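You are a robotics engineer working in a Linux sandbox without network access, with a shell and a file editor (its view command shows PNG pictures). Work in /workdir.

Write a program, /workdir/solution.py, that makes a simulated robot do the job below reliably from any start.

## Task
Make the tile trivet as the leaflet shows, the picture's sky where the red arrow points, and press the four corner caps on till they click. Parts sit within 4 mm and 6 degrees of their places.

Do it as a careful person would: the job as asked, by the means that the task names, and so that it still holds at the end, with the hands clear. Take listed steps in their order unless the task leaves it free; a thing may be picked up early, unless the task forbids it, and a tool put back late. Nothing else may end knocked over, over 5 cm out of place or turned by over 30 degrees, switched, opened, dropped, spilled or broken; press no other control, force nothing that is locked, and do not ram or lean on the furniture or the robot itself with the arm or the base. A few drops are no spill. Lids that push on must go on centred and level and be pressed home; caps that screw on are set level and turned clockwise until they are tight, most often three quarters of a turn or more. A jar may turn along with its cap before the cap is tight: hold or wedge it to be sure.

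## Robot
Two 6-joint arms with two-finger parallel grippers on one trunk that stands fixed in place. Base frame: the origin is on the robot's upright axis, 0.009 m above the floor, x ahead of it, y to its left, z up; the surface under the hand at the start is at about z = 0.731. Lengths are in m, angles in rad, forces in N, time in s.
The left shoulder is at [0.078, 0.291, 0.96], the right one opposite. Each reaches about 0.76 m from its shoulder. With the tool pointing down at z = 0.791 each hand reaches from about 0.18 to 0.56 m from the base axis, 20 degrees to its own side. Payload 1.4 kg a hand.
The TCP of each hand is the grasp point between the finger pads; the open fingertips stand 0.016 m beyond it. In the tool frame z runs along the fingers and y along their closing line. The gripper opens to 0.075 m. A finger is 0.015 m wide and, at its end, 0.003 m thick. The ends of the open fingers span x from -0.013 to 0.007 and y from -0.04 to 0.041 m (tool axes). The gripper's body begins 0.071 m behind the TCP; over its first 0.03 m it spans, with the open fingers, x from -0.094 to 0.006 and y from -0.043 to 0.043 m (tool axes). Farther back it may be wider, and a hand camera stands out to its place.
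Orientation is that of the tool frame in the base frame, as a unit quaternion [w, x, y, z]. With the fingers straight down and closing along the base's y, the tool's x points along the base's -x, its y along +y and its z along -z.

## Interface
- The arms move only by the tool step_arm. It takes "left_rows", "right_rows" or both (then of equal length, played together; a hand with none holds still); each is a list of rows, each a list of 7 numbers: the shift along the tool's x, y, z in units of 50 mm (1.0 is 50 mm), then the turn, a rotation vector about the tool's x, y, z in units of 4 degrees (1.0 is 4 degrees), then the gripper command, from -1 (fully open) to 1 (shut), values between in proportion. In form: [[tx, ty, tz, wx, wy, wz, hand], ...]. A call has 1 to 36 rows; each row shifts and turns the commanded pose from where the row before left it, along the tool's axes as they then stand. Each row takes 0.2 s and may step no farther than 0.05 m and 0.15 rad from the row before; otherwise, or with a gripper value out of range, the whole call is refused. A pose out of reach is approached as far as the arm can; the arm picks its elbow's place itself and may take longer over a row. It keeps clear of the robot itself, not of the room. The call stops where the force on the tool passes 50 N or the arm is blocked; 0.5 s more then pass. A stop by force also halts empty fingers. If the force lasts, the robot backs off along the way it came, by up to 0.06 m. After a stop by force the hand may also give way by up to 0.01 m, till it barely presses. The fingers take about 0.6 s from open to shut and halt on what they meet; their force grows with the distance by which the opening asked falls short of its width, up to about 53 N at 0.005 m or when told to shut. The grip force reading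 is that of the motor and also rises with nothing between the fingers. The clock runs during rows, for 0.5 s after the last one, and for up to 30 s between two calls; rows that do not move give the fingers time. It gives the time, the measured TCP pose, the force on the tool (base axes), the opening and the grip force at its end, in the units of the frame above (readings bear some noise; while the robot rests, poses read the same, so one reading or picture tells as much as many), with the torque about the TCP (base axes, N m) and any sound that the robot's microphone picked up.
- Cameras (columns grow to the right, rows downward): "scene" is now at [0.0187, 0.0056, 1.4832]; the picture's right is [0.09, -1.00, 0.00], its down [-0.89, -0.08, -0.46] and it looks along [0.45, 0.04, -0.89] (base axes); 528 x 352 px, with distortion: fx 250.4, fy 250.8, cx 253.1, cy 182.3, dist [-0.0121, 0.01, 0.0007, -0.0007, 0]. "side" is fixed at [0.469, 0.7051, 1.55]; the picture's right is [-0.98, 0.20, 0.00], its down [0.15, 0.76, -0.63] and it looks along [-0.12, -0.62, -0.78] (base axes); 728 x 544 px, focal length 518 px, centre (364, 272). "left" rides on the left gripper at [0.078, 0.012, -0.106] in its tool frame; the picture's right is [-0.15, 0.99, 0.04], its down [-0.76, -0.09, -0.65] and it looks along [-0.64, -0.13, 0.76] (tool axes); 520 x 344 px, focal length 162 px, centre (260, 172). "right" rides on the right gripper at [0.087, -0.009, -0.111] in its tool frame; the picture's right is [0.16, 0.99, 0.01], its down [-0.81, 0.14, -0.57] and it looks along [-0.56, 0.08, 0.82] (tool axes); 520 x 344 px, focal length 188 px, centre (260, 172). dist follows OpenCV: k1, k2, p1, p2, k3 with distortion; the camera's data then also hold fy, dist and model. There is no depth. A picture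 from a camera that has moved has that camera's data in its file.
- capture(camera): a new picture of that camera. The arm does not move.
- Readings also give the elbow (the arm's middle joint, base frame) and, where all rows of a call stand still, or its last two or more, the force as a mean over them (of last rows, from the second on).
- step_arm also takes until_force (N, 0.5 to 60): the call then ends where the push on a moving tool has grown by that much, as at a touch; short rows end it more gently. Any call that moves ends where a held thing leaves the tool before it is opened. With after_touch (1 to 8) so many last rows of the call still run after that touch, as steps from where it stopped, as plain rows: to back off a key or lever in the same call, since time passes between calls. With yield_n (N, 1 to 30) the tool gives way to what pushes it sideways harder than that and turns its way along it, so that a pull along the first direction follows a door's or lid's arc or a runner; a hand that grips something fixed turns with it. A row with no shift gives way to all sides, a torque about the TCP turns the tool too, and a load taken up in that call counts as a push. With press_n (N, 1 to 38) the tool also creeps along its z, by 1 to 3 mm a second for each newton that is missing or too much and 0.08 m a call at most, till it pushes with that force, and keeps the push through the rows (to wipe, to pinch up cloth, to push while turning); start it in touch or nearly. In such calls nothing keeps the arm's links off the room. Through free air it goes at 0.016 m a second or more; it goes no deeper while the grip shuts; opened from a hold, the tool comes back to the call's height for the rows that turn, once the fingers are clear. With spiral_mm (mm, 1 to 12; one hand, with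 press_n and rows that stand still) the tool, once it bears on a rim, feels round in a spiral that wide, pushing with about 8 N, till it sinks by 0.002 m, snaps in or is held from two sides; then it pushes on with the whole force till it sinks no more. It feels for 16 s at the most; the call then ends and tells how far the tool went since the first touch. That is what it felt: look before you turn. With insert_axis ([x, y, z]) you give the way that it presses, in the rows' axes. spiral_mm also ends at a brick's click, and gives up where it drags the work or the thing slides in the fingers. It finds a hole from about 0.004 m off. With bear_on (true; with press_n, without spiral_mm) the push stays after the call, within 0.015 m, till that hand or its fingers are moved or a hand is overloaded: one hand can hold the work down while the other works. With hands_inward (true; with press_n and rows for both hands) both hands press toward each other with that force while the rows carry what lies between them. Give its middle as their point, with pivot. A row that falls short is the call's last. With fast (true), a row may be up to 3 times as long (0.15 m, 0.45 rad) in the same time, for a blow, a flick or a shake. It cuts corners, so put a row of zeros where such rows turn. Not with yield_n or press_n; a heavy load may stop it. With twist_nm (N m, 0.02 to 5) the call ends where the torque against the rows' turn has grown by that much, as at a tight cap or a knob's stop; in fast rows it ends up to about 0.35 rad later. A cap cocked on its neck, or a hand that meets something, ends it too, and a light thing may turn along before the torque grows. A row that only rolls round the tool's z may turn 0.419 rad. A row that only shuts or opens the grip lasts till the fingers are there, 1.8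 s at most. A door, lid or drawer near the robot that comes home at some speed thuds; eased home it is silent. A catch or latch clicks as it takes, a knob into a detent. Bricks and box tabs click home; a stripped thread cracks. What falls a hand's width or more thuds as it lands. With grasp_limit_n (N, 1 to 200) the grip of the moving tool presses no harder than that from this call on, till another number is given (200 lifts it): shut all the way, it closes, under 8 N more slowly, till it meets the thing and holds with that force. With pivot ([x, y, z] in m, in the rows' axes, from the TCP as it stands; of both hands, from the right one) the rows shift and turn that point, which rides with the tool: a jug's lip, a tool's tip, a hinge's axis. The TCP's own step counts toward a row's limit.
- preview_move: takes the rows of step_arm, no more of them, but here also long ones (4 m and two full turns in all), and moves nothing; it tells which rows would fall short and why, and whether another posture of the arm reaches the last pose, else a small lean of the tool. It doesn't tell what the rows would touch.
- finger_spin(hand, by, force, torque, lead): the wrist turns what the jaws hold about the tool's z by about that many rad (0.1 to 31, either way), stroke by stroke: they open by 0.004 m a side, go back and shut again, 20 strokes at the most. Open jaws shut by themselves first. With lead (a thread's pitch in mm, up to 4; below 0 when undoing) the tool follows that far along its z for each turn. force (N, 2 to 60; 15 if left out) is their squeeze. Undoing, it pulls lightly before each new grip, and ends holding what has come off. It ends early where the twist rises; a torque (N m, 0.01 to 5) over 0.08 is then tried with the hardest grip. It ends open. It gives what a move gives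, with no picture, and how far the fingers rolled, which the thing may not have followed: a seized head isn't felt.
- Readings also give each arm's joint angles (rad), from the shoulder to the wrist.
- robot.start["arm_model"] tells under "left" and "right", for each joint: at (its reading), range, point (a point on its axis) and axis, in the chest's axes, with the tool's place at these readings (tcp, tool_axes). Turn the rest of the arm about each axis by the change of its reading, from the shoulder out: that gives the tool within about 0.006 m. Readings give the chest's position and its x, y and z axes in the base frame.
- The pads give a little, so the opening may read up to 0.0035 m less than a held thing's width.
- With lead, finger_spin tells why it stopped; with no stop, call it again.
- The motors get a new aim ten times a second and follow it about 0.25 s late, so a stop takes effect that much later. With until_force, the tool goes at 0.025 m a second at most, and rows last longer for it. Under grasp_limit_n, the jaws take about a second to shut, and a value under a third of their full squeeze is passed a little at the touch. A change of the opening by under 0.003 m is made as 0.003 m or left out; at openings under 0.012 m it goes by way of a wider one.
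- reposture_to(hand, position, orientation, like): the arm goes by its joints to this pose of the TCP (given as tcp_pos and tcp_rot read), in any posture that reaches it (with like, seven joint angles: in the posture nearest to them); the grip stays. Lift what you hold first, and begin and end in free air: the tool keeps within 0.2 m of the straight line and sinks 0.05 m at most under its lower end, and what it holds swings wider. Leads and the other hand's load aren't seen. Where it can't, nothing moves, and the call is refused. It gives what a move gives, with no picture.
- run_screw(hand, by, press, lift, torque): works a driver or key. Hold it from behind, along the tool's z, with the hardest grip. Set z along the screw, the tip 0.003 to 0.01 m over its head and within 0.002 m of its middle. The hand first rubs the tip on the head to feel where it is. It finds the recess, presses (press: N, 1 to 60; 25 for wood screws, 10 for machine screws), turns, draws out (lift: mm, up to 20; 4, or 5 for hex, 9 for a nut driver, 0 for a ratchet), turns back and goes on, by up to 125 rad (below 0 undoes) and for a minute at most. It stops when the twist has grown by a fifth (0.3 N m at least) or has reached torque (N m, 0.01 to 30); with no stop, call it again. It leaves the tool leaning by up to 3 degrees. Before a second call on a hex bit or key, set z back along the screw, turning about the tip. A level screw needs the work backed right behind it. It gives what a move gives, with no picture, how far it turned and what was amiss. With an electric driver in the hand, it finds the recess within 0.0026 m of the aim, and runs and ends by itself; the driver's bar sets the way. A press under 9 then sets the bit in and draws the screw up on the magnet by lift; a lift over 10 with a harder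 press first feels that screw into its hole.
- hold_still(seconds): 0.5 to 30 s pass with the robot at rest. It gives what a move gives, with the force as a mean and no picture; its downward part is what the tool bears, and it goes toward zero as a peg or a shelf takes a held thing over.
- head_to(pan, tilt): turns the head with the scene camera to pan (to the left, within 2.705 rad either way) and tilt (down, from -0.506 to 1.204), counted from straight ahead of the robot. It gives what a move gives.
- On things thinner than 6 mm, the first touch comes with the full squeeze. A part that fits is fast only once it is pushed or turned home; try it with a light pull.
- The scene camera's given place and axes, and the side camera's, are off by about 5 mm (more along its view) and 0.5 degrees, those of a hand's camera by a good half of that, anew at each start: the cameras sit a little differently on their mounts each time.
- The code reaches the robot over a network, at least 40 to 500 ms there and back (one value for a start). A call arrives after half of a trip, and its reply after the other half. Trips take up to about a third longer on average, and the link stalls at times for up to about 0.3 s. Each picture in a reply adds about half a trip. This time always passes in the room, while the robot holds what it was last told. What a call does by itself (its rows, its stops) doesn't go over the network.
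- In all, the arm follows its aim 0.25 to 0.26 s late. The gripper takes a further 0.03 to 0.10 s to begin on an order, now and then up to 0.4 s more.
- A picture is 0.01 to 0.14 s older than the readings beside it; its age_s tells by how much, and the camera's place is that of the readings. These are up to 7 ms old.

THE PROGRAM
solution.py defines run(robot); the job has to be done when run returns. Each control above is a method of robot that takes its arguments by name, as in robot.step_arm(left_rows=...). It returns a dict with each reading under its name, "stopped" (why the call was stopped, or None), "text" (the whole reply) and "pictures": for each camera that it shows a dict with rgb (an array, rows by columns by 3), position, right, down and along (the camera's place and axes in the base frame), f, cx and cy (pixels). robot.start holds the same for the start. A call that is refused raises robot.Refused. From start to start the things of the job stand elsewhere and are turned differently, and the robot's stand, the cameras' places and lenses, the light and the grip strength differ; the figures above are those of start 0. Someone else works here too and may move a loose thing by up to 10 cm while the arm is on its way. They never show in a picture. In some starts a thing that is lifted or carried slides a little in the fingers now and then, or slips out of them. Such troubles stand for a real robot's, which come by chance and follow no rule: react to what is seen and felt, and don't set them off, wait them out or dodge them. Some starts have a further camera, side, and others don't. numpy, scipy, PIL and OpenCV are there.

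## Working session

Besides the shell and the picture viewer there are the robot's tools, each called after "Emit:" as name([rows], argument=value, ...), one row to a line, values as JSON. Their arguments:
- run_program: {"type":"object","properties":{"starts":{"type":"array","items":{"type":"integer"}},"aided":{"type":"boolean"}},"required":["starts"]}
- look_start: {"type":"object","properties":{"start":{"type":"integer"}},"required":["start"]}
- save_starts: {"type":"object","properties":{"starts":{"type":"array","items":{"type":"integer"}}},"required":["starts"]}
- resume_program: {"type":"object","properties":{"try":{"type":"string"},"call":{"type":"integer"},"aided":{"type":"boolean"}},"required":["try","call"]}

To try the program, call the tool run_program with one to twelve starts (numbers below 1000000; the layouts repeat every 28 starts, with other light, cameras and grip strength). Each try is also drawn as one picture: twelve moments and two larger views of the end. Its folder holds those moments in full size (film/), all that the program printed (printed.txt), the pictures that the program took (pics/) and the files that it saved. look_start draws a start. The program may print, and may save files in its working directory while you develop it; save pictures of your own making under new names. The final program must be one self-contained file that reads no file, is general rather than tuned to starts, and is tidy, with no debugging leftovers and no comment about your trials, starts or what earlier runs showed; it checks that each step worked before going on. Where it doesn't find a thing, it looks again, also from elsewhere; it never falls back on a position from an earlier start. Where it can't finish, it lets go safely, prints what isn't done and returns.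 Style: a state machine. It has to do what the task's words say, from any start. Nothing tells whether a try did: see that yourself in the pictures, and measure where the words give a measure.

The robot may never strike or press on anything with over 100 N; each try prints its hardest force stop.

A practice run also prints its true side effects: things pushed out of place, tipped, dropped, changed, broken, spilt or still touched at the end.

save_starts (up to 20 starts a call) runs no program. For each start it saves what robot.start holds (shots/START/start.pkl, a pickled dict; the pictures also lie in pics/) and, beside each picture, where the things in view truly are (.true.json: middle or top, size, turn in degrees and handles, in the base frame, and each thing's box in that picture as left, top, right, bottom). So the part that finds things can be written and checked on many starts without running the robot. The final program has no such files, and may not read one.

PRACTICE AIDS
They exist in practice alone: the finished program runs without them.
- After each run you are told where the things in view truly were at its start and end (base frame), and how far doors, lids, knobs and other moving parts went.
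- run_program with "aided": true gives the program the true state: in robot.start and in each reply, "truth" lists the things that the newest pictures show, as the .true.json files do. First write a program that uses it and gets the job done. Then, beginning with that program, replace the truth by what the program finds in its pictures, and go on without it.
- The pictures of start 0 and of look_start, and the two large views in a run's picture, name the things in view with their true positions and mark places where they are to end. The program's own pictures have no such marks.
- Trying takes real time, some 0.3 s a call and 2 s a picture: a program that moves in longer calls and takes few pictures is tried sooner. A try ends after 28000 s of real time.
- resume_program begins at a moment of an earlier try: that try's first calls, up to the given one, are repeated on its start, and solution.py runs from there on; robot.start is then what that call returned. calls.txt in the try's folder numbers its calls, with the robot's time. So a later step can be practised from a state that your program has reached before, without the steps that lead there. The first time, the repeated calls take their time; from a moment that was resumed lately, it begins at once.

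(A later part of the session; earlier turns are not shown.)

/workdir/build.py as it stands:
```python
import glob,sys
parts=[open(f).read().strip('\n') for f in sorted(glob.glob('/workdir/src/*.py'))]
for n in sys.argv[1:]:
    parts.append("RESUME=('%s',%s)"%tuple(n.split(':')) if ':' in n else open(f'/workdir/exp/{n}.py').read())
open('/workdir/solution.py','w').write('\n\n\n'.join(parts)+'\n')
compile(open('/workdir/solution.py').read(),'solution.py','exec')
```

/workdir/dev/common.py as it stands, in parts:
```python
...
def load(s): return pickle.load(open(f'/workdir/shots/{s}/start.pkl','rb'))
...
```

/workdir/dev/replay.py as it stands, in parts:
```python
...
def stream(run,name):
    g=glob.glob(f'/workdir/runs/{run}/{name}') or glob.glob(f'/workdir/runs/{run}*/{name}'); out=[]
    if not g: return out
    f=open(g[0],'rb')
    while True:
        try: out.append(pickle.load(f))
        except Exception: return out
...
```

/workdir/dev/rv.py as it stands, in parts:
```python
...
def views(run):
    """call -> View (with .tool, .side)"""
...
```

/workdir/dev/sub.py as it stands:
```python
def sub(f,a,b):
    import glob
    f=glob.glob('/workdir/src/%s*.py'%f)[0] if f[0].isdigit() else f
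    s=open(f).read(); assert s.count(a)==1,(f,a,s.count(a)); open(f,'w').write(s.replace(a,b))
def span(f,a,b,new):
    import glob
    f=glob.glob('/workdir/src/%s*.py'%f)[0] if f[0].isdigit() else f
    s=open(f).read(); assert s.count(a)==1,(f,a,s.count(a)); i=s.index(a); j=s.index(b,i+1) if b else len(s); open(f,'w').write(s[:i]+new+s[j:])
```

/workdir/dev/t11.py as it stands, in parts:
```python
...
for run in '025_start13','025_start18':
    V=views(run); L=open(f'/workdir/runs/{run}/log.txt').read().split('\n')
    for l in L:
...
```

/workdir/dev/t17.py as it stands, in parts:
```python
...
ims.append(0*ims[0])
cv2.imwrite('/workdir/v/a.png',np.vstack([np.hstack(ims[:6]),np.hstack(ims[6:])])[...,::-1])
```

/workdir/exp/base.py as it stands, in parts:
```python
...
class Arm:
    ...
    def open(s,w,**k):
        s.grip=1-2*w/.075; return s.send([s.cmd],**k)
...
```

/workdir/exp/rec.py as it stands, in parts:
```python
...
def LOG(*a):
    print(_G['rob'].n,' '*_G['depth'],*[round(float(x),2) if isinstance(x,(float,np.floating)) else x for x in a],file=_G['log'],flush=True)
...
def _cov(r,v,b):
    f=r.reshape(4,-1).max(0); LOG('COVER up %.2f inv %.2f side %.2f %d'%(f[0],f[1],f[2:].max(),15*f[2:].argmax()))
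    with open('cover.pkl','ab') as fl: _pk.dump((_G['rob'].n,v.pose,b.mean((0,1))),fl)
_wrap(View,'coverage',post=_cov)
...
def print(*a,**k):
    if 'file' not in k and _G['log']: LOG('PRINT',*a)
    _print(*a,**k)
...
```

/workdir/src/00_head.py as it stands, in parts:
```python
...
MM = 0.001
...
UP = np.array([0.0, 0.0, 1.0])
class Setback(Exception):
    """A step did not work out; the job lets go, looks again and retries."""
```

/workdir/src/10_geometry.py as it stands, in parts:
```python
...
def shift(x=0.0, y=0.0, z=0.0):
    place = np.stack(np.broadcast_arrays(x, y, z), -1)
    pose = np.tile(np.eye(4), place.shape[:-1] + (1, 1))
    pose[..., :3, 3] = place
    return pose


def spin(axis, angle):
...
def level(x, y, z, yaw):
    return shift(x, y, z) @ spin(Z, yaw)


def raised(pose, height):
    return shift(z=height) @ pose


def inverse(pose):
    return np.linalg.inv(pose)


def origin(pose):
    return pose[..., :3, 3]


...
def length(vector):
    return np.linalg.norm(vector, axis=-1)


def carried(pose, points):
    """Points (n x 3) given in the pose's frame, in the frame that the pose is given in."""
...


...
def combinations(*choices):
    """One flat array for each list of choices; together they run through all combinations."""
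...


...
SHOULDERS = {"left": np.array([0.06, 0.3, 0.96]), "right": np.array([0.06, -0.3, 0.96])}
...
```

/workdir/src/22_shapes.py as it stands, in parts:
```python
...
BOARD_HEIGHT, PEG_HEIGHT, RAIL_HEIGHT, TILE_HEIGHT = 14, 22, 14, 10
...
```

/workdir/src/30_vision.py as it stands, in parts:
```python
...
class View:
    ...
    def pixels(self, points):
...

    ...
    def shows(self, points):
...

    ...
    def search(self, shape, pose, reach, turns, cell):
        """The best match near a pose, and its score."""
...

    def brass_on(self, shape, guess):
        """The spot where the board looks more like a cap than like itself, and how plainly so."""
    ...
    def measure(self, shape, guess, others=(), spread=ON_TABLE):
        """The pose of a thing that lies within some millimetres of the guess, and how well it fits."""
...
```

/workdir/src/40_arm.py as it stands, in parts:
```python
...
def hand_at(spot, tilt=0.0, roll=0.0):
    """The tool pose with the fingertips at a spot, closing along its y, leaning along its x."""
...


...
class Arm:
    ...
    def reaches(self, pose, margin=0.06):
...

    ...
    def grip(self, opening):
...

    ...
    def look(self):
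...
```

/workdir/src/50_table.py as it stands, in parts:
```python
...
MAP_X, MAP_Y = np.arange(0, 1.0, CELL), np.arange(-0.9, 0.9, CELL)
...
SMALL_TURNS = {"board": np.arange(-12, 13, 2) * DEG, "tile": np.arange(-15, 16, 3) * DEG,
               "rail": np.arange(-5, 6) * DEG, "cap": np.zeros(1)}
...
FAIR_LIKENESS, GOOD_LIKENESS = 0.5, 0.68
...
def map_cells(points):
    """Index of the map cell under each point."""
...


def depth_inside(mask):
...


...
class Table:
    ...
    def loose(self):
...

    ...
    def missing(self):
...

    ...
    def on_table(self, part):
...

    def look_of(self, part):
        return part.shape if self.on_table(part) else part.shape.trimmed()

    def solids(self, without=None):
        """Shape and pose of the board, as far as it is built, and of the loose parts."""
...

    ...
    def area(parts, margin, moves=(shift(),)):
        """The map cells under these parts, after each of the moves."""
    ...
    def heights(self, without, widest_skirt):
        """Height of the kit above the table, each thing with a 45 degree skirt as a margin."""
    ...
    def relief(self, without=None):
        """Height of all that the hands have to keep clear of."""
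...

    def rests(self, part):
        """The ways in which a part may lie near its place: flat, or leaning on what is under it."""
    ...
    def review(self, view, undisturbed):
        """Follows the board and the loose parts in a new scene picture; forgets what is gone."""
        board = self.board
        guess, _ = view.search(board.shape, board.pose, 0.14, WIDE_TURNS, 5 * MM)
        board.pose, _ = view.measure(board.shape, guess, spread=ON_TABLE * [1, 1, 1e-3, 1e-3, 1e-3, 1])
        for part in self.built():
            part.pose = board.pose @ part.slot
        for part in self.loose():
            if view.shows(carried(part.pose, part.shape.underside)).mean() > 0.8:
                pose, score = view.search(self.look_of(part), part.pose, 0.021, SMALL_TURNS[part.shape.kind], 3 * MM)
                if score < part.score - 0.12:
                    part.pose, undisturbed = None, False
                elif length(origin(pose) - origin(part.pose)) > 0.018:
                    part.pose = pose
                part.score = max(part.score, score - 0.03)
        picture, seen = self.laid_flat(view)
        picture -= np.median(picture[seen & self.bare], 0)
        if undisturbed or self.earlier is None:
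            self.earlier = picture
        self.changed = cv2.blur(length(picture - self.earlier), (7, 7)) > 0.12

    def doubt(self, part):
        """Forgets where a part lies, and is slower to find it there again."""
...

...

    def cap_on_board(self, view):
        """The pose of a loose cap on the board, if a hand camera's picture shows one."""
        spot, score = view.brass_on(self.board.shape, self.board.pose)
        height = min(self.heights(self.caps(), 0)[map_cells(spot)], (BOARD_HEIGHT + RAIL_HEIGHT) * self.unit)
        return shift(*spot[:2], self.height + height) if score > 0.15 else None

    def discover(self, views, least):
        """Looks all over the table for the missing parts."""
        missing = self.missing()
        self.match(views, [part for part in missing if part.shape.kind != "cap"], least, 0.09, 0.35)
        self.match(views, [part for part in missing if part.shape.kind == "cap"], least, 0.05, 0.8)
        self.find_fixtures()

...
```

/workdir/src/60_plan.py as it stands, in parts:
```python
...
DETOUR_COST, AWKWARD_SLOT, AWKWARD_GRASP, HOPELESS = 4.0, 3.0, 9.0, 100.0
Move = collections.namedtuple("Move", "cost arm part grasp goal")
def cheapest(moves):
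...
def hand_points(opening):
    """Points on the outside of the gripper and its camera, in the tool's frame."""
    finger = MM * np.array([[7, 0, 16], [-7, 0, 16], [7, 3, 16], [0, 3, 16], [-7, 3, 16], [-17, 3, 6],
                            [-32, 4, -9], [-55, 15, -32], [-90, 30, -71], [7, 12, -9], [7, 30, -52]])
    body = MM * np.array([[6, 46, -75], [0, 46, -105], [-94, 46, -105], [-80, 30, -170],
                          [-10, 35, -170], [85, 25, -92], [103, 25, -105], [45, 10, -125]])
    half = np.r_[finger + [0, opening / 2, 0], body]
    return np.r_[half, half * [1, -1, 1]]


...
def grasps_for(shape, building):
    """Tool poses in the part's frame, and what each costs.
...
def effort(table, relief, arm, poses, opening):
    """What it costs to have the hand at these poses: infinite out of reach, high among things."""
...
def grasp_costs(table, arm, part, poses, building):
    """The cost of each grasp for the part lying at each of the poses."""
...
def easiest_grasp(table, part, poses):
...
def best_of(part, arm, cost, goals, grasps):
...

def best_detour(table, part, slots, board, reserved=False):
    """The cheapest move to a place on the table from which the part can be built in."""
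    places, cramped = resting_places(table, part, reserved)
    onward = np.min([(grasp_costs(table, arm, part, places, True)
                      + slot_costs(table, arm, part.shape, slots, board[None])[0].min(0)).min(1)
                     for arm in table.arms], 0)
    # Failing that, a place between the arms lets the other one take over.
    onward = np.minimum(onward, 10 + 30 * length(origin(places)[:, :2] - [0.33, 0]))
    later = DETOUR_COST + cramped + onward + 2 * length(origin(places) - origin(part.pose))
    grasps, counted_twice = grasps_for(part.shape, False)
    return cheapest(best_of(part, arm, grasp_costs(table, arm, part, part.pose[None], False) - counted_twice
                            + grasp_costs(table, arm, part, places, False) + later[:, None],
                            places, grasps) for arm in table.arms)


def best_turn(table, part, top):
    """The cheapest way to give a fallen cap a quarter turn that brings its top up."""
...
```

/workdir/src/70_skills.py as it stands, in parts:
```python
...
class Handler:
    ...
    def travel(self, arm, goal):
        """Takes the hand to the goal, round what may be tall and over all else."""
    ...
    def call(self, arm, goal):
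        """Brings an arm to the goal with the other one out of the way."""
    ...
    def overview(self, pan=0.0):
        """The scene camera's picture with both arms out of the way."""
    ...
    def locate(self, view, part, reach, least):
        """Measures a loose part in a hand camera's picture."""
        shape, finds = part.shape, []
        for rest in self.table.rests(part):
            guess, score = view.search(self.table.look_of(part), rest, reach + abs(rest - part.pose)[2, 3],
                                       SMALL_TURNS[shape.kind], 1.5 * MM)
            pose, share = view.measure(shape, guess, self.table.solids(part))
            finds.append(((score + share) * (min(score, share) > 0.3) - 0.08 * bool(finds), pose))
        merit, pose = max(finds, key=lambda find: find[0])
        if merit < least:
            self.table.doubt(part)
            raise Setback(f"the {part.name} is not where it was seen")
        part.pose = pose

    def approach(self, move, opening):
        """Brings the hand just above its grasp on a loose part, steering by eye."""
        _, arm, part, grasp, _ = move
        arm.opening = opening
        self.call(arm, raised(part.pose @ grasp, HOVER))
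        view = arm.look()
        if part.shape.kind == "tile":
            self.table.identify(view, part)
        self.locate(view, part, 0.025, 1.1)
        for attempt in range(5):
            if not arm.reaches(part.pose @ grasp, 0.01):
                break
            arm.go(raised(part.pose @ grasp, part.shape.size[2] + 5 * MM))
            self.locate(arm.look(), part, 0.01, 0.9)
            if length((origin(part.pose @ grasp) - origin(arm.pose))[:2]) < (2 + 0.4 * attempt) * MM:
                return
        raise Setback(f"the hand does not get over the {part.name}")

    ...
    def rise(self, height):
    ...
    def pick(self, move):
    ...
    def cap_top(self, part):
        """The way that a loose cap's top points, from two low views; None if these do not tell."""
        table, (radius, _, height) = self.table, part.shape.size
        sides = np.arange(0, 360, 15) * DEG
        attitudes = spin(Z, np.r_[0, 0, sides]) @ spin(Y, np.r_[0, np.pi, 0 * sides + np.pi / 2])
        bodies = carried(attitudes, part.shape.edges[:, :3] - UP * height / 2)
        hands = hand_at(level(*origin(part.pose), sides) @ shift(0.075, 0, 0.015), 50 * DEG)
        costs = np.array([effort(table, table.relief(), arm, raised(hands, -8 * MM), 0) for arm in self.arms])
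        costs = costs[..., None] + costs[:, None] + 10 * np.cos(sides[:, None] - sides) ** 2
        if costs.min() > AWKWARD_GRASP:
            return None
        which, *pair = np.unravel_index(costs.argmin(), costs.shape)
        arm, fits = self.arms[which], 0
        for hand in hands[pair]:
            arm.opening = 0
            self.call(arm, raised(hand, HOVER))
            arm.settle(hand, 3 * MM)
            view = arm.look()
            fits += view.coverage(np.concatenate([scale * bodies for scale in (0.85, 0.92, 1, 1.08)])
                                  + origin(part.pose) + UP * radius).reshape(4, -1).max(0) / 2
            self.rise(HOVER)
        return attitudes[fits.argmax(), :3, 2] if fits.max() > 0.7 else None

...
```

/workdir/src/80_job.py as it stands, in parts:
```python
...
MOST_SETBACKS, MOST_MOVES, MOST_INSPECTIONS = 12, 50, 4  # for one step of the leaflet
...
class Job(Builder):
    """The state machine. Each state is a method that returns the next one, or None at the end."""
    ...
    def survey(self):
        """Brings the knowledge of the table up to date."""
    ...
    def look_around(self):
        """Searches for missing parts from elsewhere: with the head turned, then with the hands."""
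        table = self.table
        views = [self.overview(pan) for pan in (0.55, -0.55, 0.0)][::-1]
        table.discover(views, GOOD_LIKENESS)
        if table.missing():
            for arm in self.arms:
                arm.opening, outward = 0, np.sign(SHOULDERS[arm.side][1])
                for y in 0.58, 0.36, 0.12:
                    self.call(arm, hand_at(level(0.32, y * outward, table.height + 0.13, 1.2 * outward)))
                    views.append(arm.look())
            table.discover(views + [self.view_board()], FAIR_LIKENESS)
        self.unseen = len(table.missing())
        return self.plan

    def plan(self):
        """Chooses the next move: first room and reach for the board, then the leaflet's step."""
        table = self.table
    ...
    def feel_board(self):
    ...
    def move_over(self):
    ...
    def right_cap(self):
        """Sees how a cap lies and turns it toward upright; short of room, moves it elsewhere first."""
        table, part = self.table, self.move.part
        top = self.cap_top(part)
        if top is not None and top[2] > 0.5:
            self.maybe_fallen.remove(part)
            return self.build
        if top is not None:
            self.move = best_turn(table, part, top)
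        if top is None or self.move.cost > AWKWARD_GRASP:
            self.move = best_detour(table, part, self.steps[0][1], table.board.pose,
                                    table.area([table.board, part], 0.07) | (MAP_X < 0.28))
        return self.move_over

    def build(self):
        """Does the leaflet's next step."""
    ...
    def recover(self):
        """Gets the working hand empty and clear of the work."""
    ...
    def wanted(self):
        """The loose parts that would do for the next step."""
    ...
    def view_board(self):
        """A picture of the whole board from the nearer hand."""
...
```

```bash
cd /workdir/dev && python - <<'EOF'
from sub import *
span('50','    def cap_on_board(self, view):','    def discover(','''    def spot_on_board(self, view, cap):
        """Looks for a loose cap on the board, in a hand camera's picture."""
        spot, score = view.brass_on(self.board.shape, self.board.pose)
        height = min(self.heights(cap, 0)[map_cells(spot)], (BOARD_HEIGHT + RAIL_HEIGHT) * self.unit)
        cap.pose = shift(*spot[:2], self.height + height) if score > 0.15 else None

''')
sub('50','''    def look_of(self, part):''','''    def camouflaged(self, part):
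        """Whether it is a cap on the board, which only spot_on_board can make out."""
        return part.name == "cap" and not self.on_table(part)

    def look_of(self, part):''')
sub('50','''            if view.shows(carried(part.pose, part.shape.underside)).mean() > 0.8:''','''            if view.shows(carried(part.pose, part.shape.underside)).mean() > 0.8 and not self.camouflaged(part):''')
span('70','        shape, finds = part.shape, []','    def approach','''        table, shape, finds = self.table, part.shape, []
        if table.camouflaged(part):
            table.spot_on_board(view, part)
        else:
            for rest in table.rests(part):
                guess, score = view.search(table.look_of(part), rest, reach + abs(rest - part.pose)[2, 3],
                                           SMALL_TURNS[shape.kind], 1.5 * MM)
                pose, share = view.measure(shape, guess, table.solids(part))
                finds.append(((score + share) * (min(score, share) > 0.3) - 0.08 * bool(finds), pose))
            merit, pose = max(finds, key=lambda find: find[0])
            if merit < least:
                table.doubt(part)
            else:
                part.pose = pose
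        if part.pose is None:
            raise Setback(f"the {part.name} is not where it was seen")

''')
span('80','        if table.missing():\n            for arm','        self.unseen = len(table.missing())\n        return self.plan','''        if table.missing():
            views.append(self.view_board())
            if table.missing()[-1].name == "cap":
                table.spot_on_board(views[-1], table.missing()[-1])
        if table.missing():
            for arm in self.arms:
                arm.opening, outward = 0, np.sign(SHOULDERS[arm.side][1])
                for y in 0.58, 0.36, 0.12:
                    self.call(arm, hand_at(level(0.32, y * outward, table.height + 0.13, 1.2 * outward)))
                    views.append(arm.look())
            table.discover(views, FAIR_LIKENESS)
''')
EOF
cat > t16.py <<'EOF'
from t7 import *
for c,v,sh,b in pickle.load(open('s15.pkl','rb')):
    if v.side!='scene':
        t=time.time(); p,s=v.brass_on(sh,b); print(c,carried(inverse(b),p[None])/MM,round(s,2),round(sh.face/MM,1),'%.2fs'%(time.time()-t))
EOF
python t16.py
cat > ../exp/e11.py <<'EOF'
# ---- practice only: tumble a cap on the table and right it again
_rng=np.random.default_rng()
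def _trial(s):
    T=s.table
    while s.ungauged: s.feel_board()
    s.survey()
    s.steps=s.steps[-4:]
    cap=min(s.wanted(),key=lambda p:easiest_grasp(T,p,p.pose[None])[0])
    for n in range(9):
        try:
            others=[T.board]+[p for p in T.loose() if p is not cap]
            room=depth_inside(T.top&~T.area(others,0)&(MAP_X>0.2))
            P=level(*combinations(np.arange(.3,.5,.02),np.arange(-.5,.5,.02)),T.height,0.)
            P=P[np.argsort(-room[map_cells(origin(P))])[:12]]; LOG('ROOM',room[map_cells(origin(P))][[0,-1]]/MM)
            g=grasps_for(cap.shape,False)[0]
            m=cheapest(best_of(cap,a,grasp_costs(T,a,cap,cap.pose[None],False)+grasp_costs(T,a,cap,P,False),P,g) for a in T.arms)
            s.pick(m); a=m.arm
            for _ in range(200):
                goal=raised(m.goal,_rng.uniform(.02,.05))@spin(Z,_rng.uniform(0,7))@spin(X,_rng.uniform(0.3,1.3) if n%3 else 0.1)@spin(Z,_rng.uniform(0,7))@inverse(a.hold)
                if effort(T,T.relief(cap),a,goal[None],.02)[0]<2: break
            s.travel(a,goal); a.grip(a.width+.01); LOG('DROP',origin(m.goal)/MM); a.load=a.hold=None; s.rise(.04); cap.pose=None
            for k in range(6):
                if s.survey()==s.look_around: s.look_around()
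                if cap.pose is None: LOG('PRINT lost'); return
                s.maybe_fallen=[cap]; s.move=Move(0,a,cap,None,None)
                if s.right_cap()==s.build: LOG('PRINT upright'); break
                try: s.move_over()
                except Setback as e: LOG('PRINT',e); s.recover()
        except Setback as e: LOG('PRINT',e); s.recover(); s.survey()
        T.vain_tries.clear()
        if cap.pose is None: break
    s.overview()
Job.plan=_trial
EOF
cd .. && python build.py rec e11
```

```text
1606 [[-92.14  46.21  18.03]] 0.42 13.0 0.26s
1647 [[-92.15  46.27  17.99]] 0.42 13.0 0.21s
1210 [[ 83.95 -21.73  14.47]] 0.75 9.6 0.20s
1246 [[ 84.33 -22.55  14.52]] 0.74 9.6 0.24s
1329 [[ 85.13 -28.38  14.66]] 0.76 9.6 0.23s
1331 [[ 84.88 -27.82  14.66]] 0.74 9.6 0.23s
1352 [[-119.16 -107.14   14.37]] 0.0 9.6 0.22s
```

Emit:
run_program(starts=[12,27])

```text
start 12: the program ran to its end; ended at 1355 s after 781 calls; force stops 0; side effects: none; picture: runs/027_start12/film.png
truly, at the start (base frame, m): trivet board middle [0.509, -0.063, 0.761], turned 166.0 degrees; short rail middle [0.398, 0.225, 0.75], turned -82.0 degrees; long rail middle [0.266, -0.059, 0.75], turned -90.0 degrees; short rail middle [0.365, -0.415, 0.75], turned -77.0 degrees; long rail middle [0.357, -0.051, 0.75], turned -101.0 degrees; sun tile middle [0.487, -0.275, 0.748], turned 5.0 degrees; cloud tile middle [0.427, -0.378, 0.748], turned 134.0 degrees; balloon tile middle [0.681, 0.274, 0.748], turned 113.0 degrees; birds tile middle [0.549, 0.108, 0.748], turned 92.0 degrees; peak tile middle [0.324, -0.564, 0.748], turned 87.0 degrees; ridge tile middle [0.573, 0.215, 0.748], turned 13.0 degrees; basket tile middle [0.516, -0.414, 0.748], turned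 53.0 degrees; house tile middle [0.495, 0.193, 0.748], turned -97.0 degrees; swan tile middle [0.556, -0.317, 0.748], turned -106.0 degrees; boat tile middle [0.653, 0.148, 0.748], turned -1.0 degrees; fir tile middle [0.279, -0.369, 0.748], turned -180.0 degrees
truly, at the end (base frame, m): trivet board middle [0.509, -0.063, 0.761], turned 166.0 degrees; short rail middle [0.398, 0.225, 0.75], turned -82.0 degrees; long rail middle [0.266, -0.059, 0.75], turned -90.0 degrees; short rail middle [0.368, -0.415, 0.75], turned -78.0 degrees; long rail middle [0.354, -0.053, 0.75], turned -100.0 degrees; sun tile middle [0.546, -0.232, 0.748], turned 6.0 degrees; cloud tile middle [0.433, -0.379, 0.748], turned 134.0 degrees; balloon tile middle [0.681, 0.274, 0.748], turned 113.0 degrees; birds tile middle [0.549, 0.108, 0.748], turned 92.0 degrees; peak tile middle [0.324, -0.564, 0.748], turned 87.0 degrees; ridge tile middle [0.573, 0.215, 0.748], turned 13.0 degrees; basket tile middle [0.516, -0.414, 0.748], turned 53.0 degrees; house tile middle [0.495, 0.193, 0.748], turned -97.0 degrees; swan tile middle [0.556, -0.317, 0.748], turned -106.0 degrees; boat tile middle [0.653, 0.148, 0.748], turned -1.0 degrees; fir tile middle [0.279, -0.369, 0.748], turned -180.0 degrees

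start 27: the program ran to its end; ended at 1591 s after 1029 calls; force stops 0; side effects: none; picture: runs/027_start27/film.png
truly, at the start (base frame, m): trivet board middle [0.528, -0.031, 0.749], turned -79.0 degrees; short rail middle [0.36, 0.192, 0.738], turned -79.0 degrees; long rail middle [0.314, -0.075, 0.738], turned -86.0 degrees; short rail middle [0.504, -0.34, 0.738], turned -109.0 degrees; long rail middle [0.381, -0.089, 0.738], turned -78.0 degrees; sun tile middle [0.558, -0.202, 0.736], turned -134.0 degrees; cloud tile middle [0.545, -0.482, 0.736], turned 158.0 degrees; balloon tile middle [0.442, 0.164, 0.736], turned -162.0 degrees; birds tile middle [0.708, -0.374, 0.736], turned -100.0 degrees; peak tile middle [0.333, 0.365, 0.736], turned -140.0 degrees; ridge tile middle [0.261, 0.141, 0.736], turned -166.0 degrees; basket tile middle [0.532, 0.323, 0.736], turned 166.0 degrees; house tile middle [0.54, 0.203, 0.736], turned 100.0 degrees; swan tile middle [0.41, -0.387, 0.736], turned -155.0 degrees; boat tile middle [0.651, -0.213, 0.736], turned 97.0 degrees; fir tile middle [0.554, 0.426, 0.736], turned -177.0 degrees
truly, at the end (base frame, m): trivet board middle [0.528, -0.031, 0.749], turned -79.0 degrees; short rail middle [0.36, 0.192, 0.738], turned -79.0 degrees; long rail middle [0.314, -0.075, 0.738], turned -86.0 degrees; short rail middle [0.504, -0.34, 0.738], turned -109.0 degrees; long rail middle [0.381, -0.089, 0.738], turned -78.0 degrees; sun tile middle [0.558, -0.202, 0.736], turned -134.0 degrees; cloud tile middle [0.545, -0.482, 0.736], turned 158.0 degrees; balloon tile middle [0.442, 0.164, 0.736], turned -162.0 degrees; birds tile middle [0.708, -0.374, 0.736], turned -100.0 degrees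; peak tile middle [0.333, 0.365, 0.736], turned -140.0 degrees; ridge tile middle [0.261, 0.141, 0.736], turned -166.0 degrees; basket tile middle [0.548, 0.325, 0.736], turned 168.0 degrees; house tile middle [0.54, 0.203, 0.736], turned 100.0 degrees; swan tile middle [0.41, -0.387, 0.736], turned -155.0 degrees; boat tile middle [0.651, -0.213, 0.736], turned 97.0 degrees; fir tile middle [0.554, 0.426, 0.736], turned -177.0 degrees
```

```bash
cd /workdir && for r in 027_start12 027_start27; do ./lg $r 0 9999 'DROP|COVER|TOP|PRINT|STATE move [0-9]|STATE look' | sed -E 's/STATE //; s/ t=.*//; s/COVER //; s/PRINT //; s/ (left|right) cap.*->/ ->/; s/TOP (None|\[[^]]*\]).*/TOP \1/' | tr '\n' ';' | sed 's/[0-9]* DROP/\n&/g' | cut -c1-700; echo; echo; done
```

```text
125 DROP [360 -240 747.4];133 up 0.94 inv 0.89 side 0.92 180;138 up 0.93 inv 0.88 side 0.89 90;139 TOP [0 0 1];139 upright;
152 DROP [360 -240 747.4];160 up 0.82 inv 0.88 side 0.83 30;165 up 0.89 inv 0.95 side 0.91 105;166 TOP [0 0 -1];166 move 0.1 -> [381.2 -233.5] 171 tilt -45.0;181 something lies under the cap;197 up 0.82 inv 0.87 side 0.84 225;203 up 0.78 inv 0.81 side 0.78 60;204 TOP [0 0 -1];204 move 0.19 -> [421.2 -253.5] 171 tilt -45.0;216 something lies under the cap;233 up 0.87 inv 0.90 side 0.88 60;239 up 0.86 inv 0.90 side 0.86 255;240 TOP [0 0 -1];240 move 0.01 -> [442.3 -286.2] 33 tilt -45.0;269 up 0.87 inv 0.82 side 0.82 240;274 up 0.86 inv 0.81 side 0.84 330;275 TOP [0 0 1];275 upright;
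289 DROP [400 -240 747.4];297 up 0.92 inv 0.88 side 0.92 180;302 up 0.89 inv 0.85 side 0.87 105;303 TOP [0 0 1];303 upright;
315 DROP [400 -240 747.4];324 up 0.87 inv 0.86 side 0.95 270;329 up 0.82 inv 0.78 side 0.89 90;330 TOP [0 1 0];330 move 0.12 -> [381.2 -306.5] -171 tilt -45.0;333 the cap is not where it was seen;342 up 0.86 inv 0.85 side 0.94 255;347 up 0.85 inv 0.80 side 0.92 90;348 TOP [0 1 0];348 move 6.12 -> [381.2 -306.5] -171 tilt -45.0;376 up 0.89 inv 0.86 side 0.86 240;382 up 0.96 inv 0.89 side 0.93 30;383 TOP [0 0 1];383 upright;
395 DROP [400 -240 747.4];403 up 0.84 inv 0.81 side 0.87 60;408 up 0.90 inv 0.89 side 0.97 60;409 TOP [0.5 0.9 0];409 move 6.31 -> [420 -460] -90 tilt -0.0;433 up 0.88 inv 0.89 side 0.91 150;438 up 0.85 inv 0.81 side 0.92 345;439 TOP [1 -0.3 0];439 move 6.19 -> [420 -580] -90 tilt -0.0;462 up 0.93 inv 0.88 side 0.98 345;468 up 0.90 inv 0.90 side 0.98 165;469 TOP [1 -0.3 0];469 move 6.19 -> [420 -460] 0 tilt -0.0;500 up 0.63 inv 0.61 side 0.78 90;505 up 0.88 inv 0.84 side 0.92 90;506 TOP [0 1 0];506 move 0.02 -> [421.2 -453.5] -9 tilt -45.0;534 up 0.70 inv 0.69 side 0.73 300;539 up 0.91 inv 0.85 side 0.87 150;540 TOP [0 0 1];540 upright;
554 DROP [400 -240 747.4];563 up 0.82 inv 0.78 side 0.81 135;568 up 0.93 inv 0.87 side 0.92 150;569 TOP [0 0 1];569 upright;
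583 DROP [400 -240 747.4];591 up 0.93 inv 0.88 side 0.90 135;596 up 0.80 inv 0.75 side 0.77 345;597 TOP [0 0 1];597 upright;
611 DROP [400 -240 747.4];619 up 0.84 inv 0.89 side 0.84 285;624 up 0.88 inv 0.94 side 0.90 120;625 TOP [0 0 -1];625 move 0.06 -> [376.7 -265.8] -27 tilt -45.0;628 the cap is not where it was seen;637 up 0.84 inv 0.87 side 0.84 30;642 up 0.89 inv 0.95 side 0.91 195;643 TOP [0 0 -1];643 move 0.06 -> [381.2 -266.5] 9 tilt -45.0;658 something lies under the cap;675 up 0.90 inv 0.93 side 0.90 90;680 up 0.89 inv 0.95 side 0.90 90;681 TOP [0 0 -1];681 move 0.19 -> [338.8 -253.5] -171 tilt -45.0;695 something lies under the cap;711 up 0.80 inv 0.83 side 0.80 105;716 up 0.73 inv 0.76 side 0.73 300;717 TOP [0 0 -1];717 move 0.02 -> [313.5 -278.8] 81 tilt -45.0;746 up 0.91 inv 0.85 side 0.86 135;751 u
764 DROP [400 -240 747.4];772 up 0.86 inv 0.82 side 0.84 150;777 up 0.88 inv 0.85 side 0.88 60;778 TOP [0 0 1];778 upright;



132 DROP [420 -500 734.9];140 up 0.75 inv 0.74 side 0.79 120;146 up 0.78 inv 0.77 side 0.85 150;147 TOP [0.9 -0.5 0];147 move 9.68 -> [340 -220] 180 tilt -0.0;172 up 0.60 inv 0.60 side 0.64 15;177 up 0.40 inv 0.37 side 0.41 285;178 TOP None;178 move 9.95 -> [320 180] 0 tilt 15.0;204 up 0.60 inv 0.58 side 0.66 45;209 up 0.44 inv 0.43 side 0.49 0;210 TOP None;210 move 8.65 -> [440 240] 90 tilt -0.0;234 up 0.79 inv 0.78 side 0.88 60;239 up 0.77 inv 0.75 side 0.84 285;240 TOP [0.3 -1 0];240 move 8.63 -> [440 360] 90 tilt -0.0;267 up 0.87 inv 0.83 side 0.94 150;272 up 0.53 inv 0.54 side 0.60 255;273 TOP [-0.5 -0.9 0];273 move 0.27 -> [425.3 375.6] -136 tilt -45.0;301 up 0.91 inv 0.89 side 0.97 75
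340 DROP [440 260 734.9];348 up 0.65 inv 0.61 side 0.64 315;353 up 0.79 inv 0.76 side 0.79 105;354 TOP [0 0 1];354 upright;
366 DROP [440 260 734.9];375 up 0.95 inv 0.89 side 0.91 300;380 up 0.80 inv 0.75 side 0.80 195;381 TOP [0 0 1];381 upright;
396 DROP [440 260 734.9];404 up 0.82 inv 0.83 side 0.82 105;409 up 0.73 inv 0.76 side 0.73 15;410 TOP [0 0 -1];410 move 0.06 -> [440 273.1] 90 tilt -45.0;434 up 0.91 inv 0.90 side 0.97 255;439 up 0.81 inv 0.77 side 0.86 75;440 TOP [-0.3 -1 0];440 move 0.08 -> [437.7 273.5] 147 tilt -45.0;469 up 0.96 inv 0.90 side 0.93 285;474 up 0.85 inv 0.81 side 0.84 90;475 TOP [0 0 1];475 upright;
488 DROP [440 260 734.9];496 up 0.71 inv 0.69 side 0.71 225;501 up 0.82 inv 0.78 side 0.83 135;502 TOP [0 0 1];502 upright;
516 DROP [440 260 734.9];525 up 0.83 inv 0.82 side 0.89 255;530 up 0.83 inv 0.81 side 0.87 270;531 TOP [0 1 0];531 move 0.03 -> [438.8 233.2] 171 tilt -45.0;538 the hand does not get over the cap;547 up 0.82 inv 0.81 side 0.87 255;552 up 0.81 inv 0.81 side 0.88 90;553 TOP [0 1 0];553 move 6.07 -> [441.2 233.2] -171 tilt -45.0;579 up 0.90 inv 0.96 side 0.91 270;584 up 0.82 inv 0.86 side 0.82 90;585 TOP [0 0 -1];585 move 0.06 -> [441.2 233.2] 9 tilt -45.0;612 up 0.83 inv 0.83 side 0.89 285;617 up 0.83 inv 0.82 side 0.90 285;618 TOP [0.3 -1 0];618 move 8.64 -> [440 360] 90 tilt -0.0;646 up 0.90 inv 0.90 side 0.98 180;651 up 0.79 inv 0.76 side 0.84 0;652 TOP [1 0 0];652 move 8.63 -> [440 240] 90
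721 DROP [440 260 734.9];730 up 0.31 inv 0.30 side 0.37 345;736 up 0.45 inv 0.45 side 0.50 165;737 TOP None;737 move 8.62 -> [500 260] 90 tilt -0.0;764 up 0.72 inv 0.70 side 0.76 285;769 up 0.65 inv 0.64 side 0.69 285;770 TOP [0.3 -1 0];770 move 8.63 -> [480 380] -90 tilt -0.0;797 up 0.77 inv 0.74 side 0.94 270;802 up 0.73 inv 0.71 side 0.79 270;803 TOP [0 -1 0];803 move 0.19 -> [480 406.9] 90 tilt -45.0;831 up 0.96 inv 0.92 side 0.93 0;836 up 0.88 inv 0.82 side 0.84 180;837 TOP [0 0 1];837 upright;
850 DROP [440 260 734.9];858 up 0.83 inv 0.84 side 0.92 15;863 up 0.80 inv 0.77 side 0.86 285;864 TOP [-1 0 0];864 move 0.11 -> [420 333.1] 90 tilt -45.0;874 stopped in row 3 (left hand): the held thing left the tool; the commanded pose is now the measured one;883 up 0.91 inv 0.95 side 0.92 270;888 up 0.80 inv 0.82 side 0.81 180;889 TOP [0 0 -1];889 move 0.06 -> [424.4 374.7] 46 tilt -45.0;900 the fingers missed the cap;909 up 0.89 inv 0.86 side 0.95 15;914 up 0.46 inv 0.47 side 0.52 105;915 TOP [0.5 -0.9 0];915 move 8.65 -> [440 260] 90 tilt -0.0;938 up 0.50 inv 0.49 side 0.56 60;943 up 0.76 inv 0.74 side 0.84 150;944 TOP None;944 move 8.62 -> [440 380] 0 tilt -0.0;967 up 0.88 inv 0.85 side
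```

```bash
cd /workdir && ./lg 027_start12 168 192 'go|grip|fit cap|travel|nudge'; ./lg 027_start12 250 262 'go|grip|travel|nudge';  ./lg 027_start12 331 333 'search|fit';./lg 027_start12 626 628 'search|fit'; cd dev; cat > t18.py <<'EOF'
from t7 import *
ims=[]
for run in '027_start12',:
    V=views(run); L={int(l.split()[0]):l.split()[2:] for l in open(f'/workdir/runs/{run}/log.txt') if 'COVER' in l}
    for n,pose,c in stream(run,'cover.pkl')[:36]:
        v=V[n]; v.pose=pose; u=v.pixels(c[None])[0]
        im=up(cv2.getRectSubPix(v.rgb,(60,60),u).astype(np.uint8)[::-1,::-1].copy(),2); l=L[n]
        cv2.putText(im,'%d %s'%(n,l[2*np.argmax([float(x) for x in l[1:6:2]])]),(2,12),0,.45,(255,255,0)); ims.append(im)
cv2.imwrite('/workdir/v/a.png',np.vstack([np.hstack(ims[i:i+12]) for i in (0,12,24)])[...,::-1])
EOF
python t18.py
```

```text
168 go [-2.7 0.2 0] left [-0.6 0.6 0] [0 -0.1 -0.1]
169 fit cap [-0.1 0.7 0 0 0 0] 0.6
170 go [-0.9 5.8 -28.7] left [2.3 -1 0.3] [0.2 0.2 0.2]
171 fit cap [0 -0.7 0 0 0 0] 0.54
172 go [2.4 -1.7 0.3] left [1.8 -0.6 1.9] [0.2 -0.2 -0.4]
173 fit cap [0.2 -0.9 0 0 0 0] 0.56
174 go [2.4 0 -14.4] left [-1.9 1.4 -0.7] [0 0 -0.1]
175 go [-1.9 1.4 -0.7] left [-0.8 0.3 0.3] [-0.4 0 0]
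176 grip 0.0 14.6 [-1.3 0.4 -0.1]
177 go [0 0 20] left [-0.4 0.4 -1.3] [-0.1 -0.1 -0.1]
178 fit cap [-0.3 0 0 0 0 0] 0.81
178 travel right [378.2 -250.4 806] [-0.3 0.6 2.2 0.4 0.6 -1.5]
180 go [0.2 0.2 -0.2] left [0.3 0.4 -0.2] [0 0 -0.5]
181 go [0.3 0.4 -41.2] left [-4.7 0.4 -14.1] [0.3 -0.4 -0.3]
182 go [0 0 30] left [2 -2.3 12.7] [-0.1 0.4 0.5]
183 go [2 -2.3 12.7] left [2.6 -1.1 2.4] [-0.8 0 0.1]
183 travel right [398.9 -265.9 810.2] [-0.1 0.5 2.1 0.5 0.7 1.5]
185 go [-0.9 1 -2] left [0.5 -0.1 0.5] [-0.1 0.1 0.1]
186 go [0.5 -0.1 -40.5] left [-0.3 0.2 -0.5] [-0.3 -0.1 0]
187 nudge [0 0 -6] -> [0.6 0.4 -5] [-0.2 0 -0.1] [-1.2 -1.6 3.2]
188 nudge [0 0 -2] -> [0 0.3 -0.1] [0.1 -0.1 0.1] [-0.5 -0.6 2.6]
188 let_go
189 grip 20.6 20.7 [-1.1 0.1 -1.8]
190 go [0 0 25] left [-0.2 0 2.5] [0 0 0.1]
190 travel right [200 -560 976] [-1.1 0.2 1.6 1.3 -0.1 -0.1]
192 go [0.7 0.4 0.3] left [0.6 0.2 0.3] [0 0 -0.1]
250 go [-1.3 -1.5 -1.3] left [0.1 1.3 0.1] [-0.1 0 -0.3]
251 grip 0.0 14.3 [0.7 0.1 -0.1]
252 go [0 0 20] left [0.8 0.4 0.5] [-0.3 -0.1 0.5]
253 travel right [436.2 -269.7 803.6] [0.5 0.7 1.9 0.6 -0.7 1.4]
255 go [-0.5 -2.6 -0.5] left [-0.1 -0.3 -0.1] [-0.2 0 0.1]
256 go [-0.1 -0.3 -41.1] left [1.5 0.7 -4] [0.5 -0.1 0.3]
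257 nudge [0 0 -6] -> [0.5 0 -0.2] [0 0.1 -0.3] [-3.5 0 8.8]
258 nudge [0 0 -2] -> [0 0 0] [-0.1 -0.1 0] [-4.5 -0.2 10.3]
258 let_go
259 grip 20.3 19.9 [-0.6 -1.2 0.9]
260 go [0 0 25] left [-1.4 1 11.9] [-0.9 0.4 -0.7]
261 go [-1.4 1 11.9] left [1.4 0.2 0.9] [0.1 -0.1 -0.2]
261 travel right [200 -560 976] [-1.1 0.2 1.6 1.3 -0.1 -0.1]
333 search cap [0 -12 0] 0.57
333 fit cap [-0.6 -0.5 0 0 0 0] 0.52
628 search cap [-3 -3 0] 0.59
628 fit cap [0.7 0.6 0 0 0 0] 0.5Traceback (most recent call last):
  File "/workdir/dev/t18.py", line 4, in <module>
    V=views(run); L={int(l.split()[0]):l.split()[2:] for l in open(f'/workdir/runs/{run}/log.txt') if 'COVER' in l}
  File "/workdir/dev/rv.py", line 13, in views
    J=ck(run); arms={a.side:a for a in J['arms']}; out={}; cam=Cam()
  File "/workdir/dev/rv.py", line 8, in ck
    return _L(open(fs[0],'rb')).load()
                   ~~^^^
IndexError: list index out of range
```

View /workdir/v/a.png

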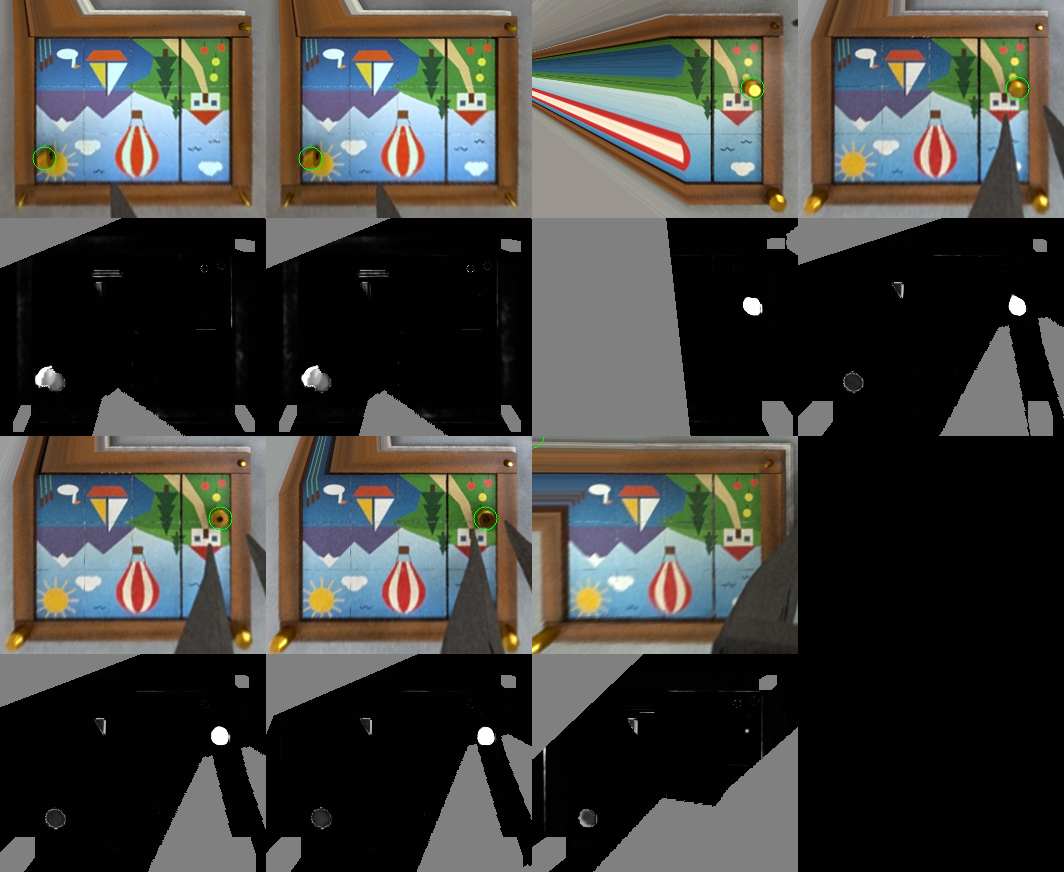

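```bash
cd /workdir && cat runs/027*/log.txt | awk '/search cap/{s=$NF; n=$1} /fit cap/&&$1==n{printf "%.2f/%.2f\n",$NF,s}' | sort | head -14 | tr '\n' ' '; ./lg 027_start27 531 538 'go|fit cap|search'; ./lg 027_start27 890 900 'go|fit cap|search|grip'
```

```text
0.06/0.02 0.34/0.82 0.35/0.58 0.37/0.54 0.40/0.54 0.40/0.86 0.40/0.86 0.40/0.88 0.42/0.88 0.44/0.86 0.46/0.50 0.46/0.88 0.48/0.84 0.48/0.85 531 go [0 0 45] left [1.1 0.1 2.3] [-0.1 0 0]
533 go [0.1 -1 -1.2] left [-0.4 -0.5 0.2] [0 0.1 0.1]
534 search cap [-6 -12 0] 0.59
534 fit cap [-0.5 -0.5 0 0 0 0] 0.73
535 go [-5.1 -5.5 -28.1] left [0.6 0.7 -0.6] [-0.4 0.2 0.2]
536 search cap [-1.5 -9 0] 0.53
536 fit cap [0.7 0.3 0 0 0 0] 0.54
537 go [1.8 2.4 -0.6] left [-0.4 1.4 0.2] [0.3 0.1 -0.4]
538 search cap [-3 -9 0] 0.54
538 fit cap [0 1.4 0 0 0 0] 0.71
538 let_go
891 go [-1.2 0.9 -1.7] left [0.5 -0.2 -0.6] [-0.1 0.5 0.3]
892 search cap [-7.5 -4.5 0] 0.6
892 fit cap [-0.5 0.1 0 0 0 0] 0.54
893 go [-3.2 -1.3 -28.9] left [0 0.5 1.9] [0.1 -0.3 0]
894 search cap [-6 -4.5 0] 0.54
894 fit cap [1.4 0.1 0 0 0 0] 0.4
895 go [-3.3 -5.2 1.9] left [-1.4 0.5 -1.1] [-0.1 0.3 -0.2]
896 search cap [-1.5 1.5 0] 0.54
896 fit cap [0.2 -0.9 0 0 0 0] 0.54
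897 go [-1.3 -0.3 -17.8] left [0.5 1.2 0.7] [0 -0.1 0.2]
898 go [0.5 1.2 0.7] left [2 -1.3 1.2] [0.3 -0.5 0]
899 go [2 -1.3 1.2] left [0.5 -0.8 0.7] [0.2 -0.1 -0.3]
900 grip 0.0 0.0 [0.4 -0.3 0.1]
900 let_go
```

```bash
cd /workdir/dev && python - <<'EOF'
from sub import *
sub('60','''                            [-32, 4, -9], [-55, 15, -32], [-90, 30, -71], [7, 12, -9], [7, 30, -52]])''','''                            [-32, 4, -9], [-55, 15, -32], [-72, 22, -51], [-90, 30, -71], [-94, 0, -71],
                            [7, 12, -9], [7, 30, -52]])''')
sub('60','''def best_detour(table, part, slots, board, reserved=False):
    """The cheapest move to a place on the table from which the part can be built in."""''','''def best_detour(table, part, slots, board, reserved=False, top=UP):
    """The cheapest move to a place on the table from which the part can be built in.

    The top of a part that lies on its side is turned toward the robot.
    """''')
sub('60','''    later = DETOUR_COST + cramped + onward + 2 * length(origin(places) - origin(part.pose))
''','''    later = (DETOUR_COST + cramped + onward + 2 * length(origin(places) - origin(part.pose))
             + 6 * (places @ inverse(part.pose))[:, 0, :3] @ top)
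''')
sub('70','if merit < least:','if merit < least - 0.15 * (shape.kind == "cap"):')
sub('70','''        """The way that a loose cap's top points, from two low views; None if these do not tell."""''','''        """The way that a loose cap's top points, from two low views; zero if these do not tell."""''')
sub('70','''        if costs.min() > AWKWARD_GRASP:
            return None''','''        if costs.min() > AWKWARD_GRASP:
            return np.zeros(3)''')
sub('70','return attitudes[fits.argmax(), :3, 2] if fits.max() > 0.7 else None','return attitudes[fits.argmax(), :3, 2] * (fits.max() > 0.4)')
span('80','        if top is not None and top[2] > 0.5:','        return self.move_over\n\n    def build','''        if top[2] > 0.5 or not top.any() and self.moves > MOST_MOVES / 5:
            self.maybe_fallen.remove(part)
            return self.build
        self.move = best_turn(table, part, top)
        if self.move.cost > AWKWARD_GRASP:
            self.move = best_detour(table, part, self.steps[0][1], table.board.pose,
                                    table.area([table.board, part], 0.07) | (MAP_X < 0.28), top)
''')
EOF
cat > ../exp/e12.py <<'EOF'
# ---- practice only: let caps fall, to test the recovery
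_rng=np.random.default_rng(); _dropped=[]
_build=Job.build
def build(s):
    _,arm,part,_,goal=s.move
    if part.shape.kind!='cap' or len(s.steps) in _dropped: return _build(s)
    _dropped.append(len(s.steps)); s.pick(s.move)
    for _ in range(100):
        to=origin(s.table.board.pose@shift(_rng.uniform(-.13,.13),_rng.uniform(-.1,.1))) if _rng.random()<.7 else origin(goal)+_rng.normal(0,.003,3)
        g=shift(*(to-origin(goal))[:2],0.036)@goal@inverse(arm.hold)
        if arm.reaches(g): break
    s.travel(arm,g); arm.grip(arm.width+0.01)
    LOG('DROP',origin(inverse(s.table.board.pose)@arm.pose@arm.hold)/MM)
    raise Setback('drop')
Job.build=build
_p2=print
def print(*a,**k):
    if 'file' in k or not str(a[0]).startswith('Setback'): _p2(*a,**k)
    else: LOG('PRINT',*a)
EOF
cd .. && python build.py rec e12
```

```text
(no output)
```

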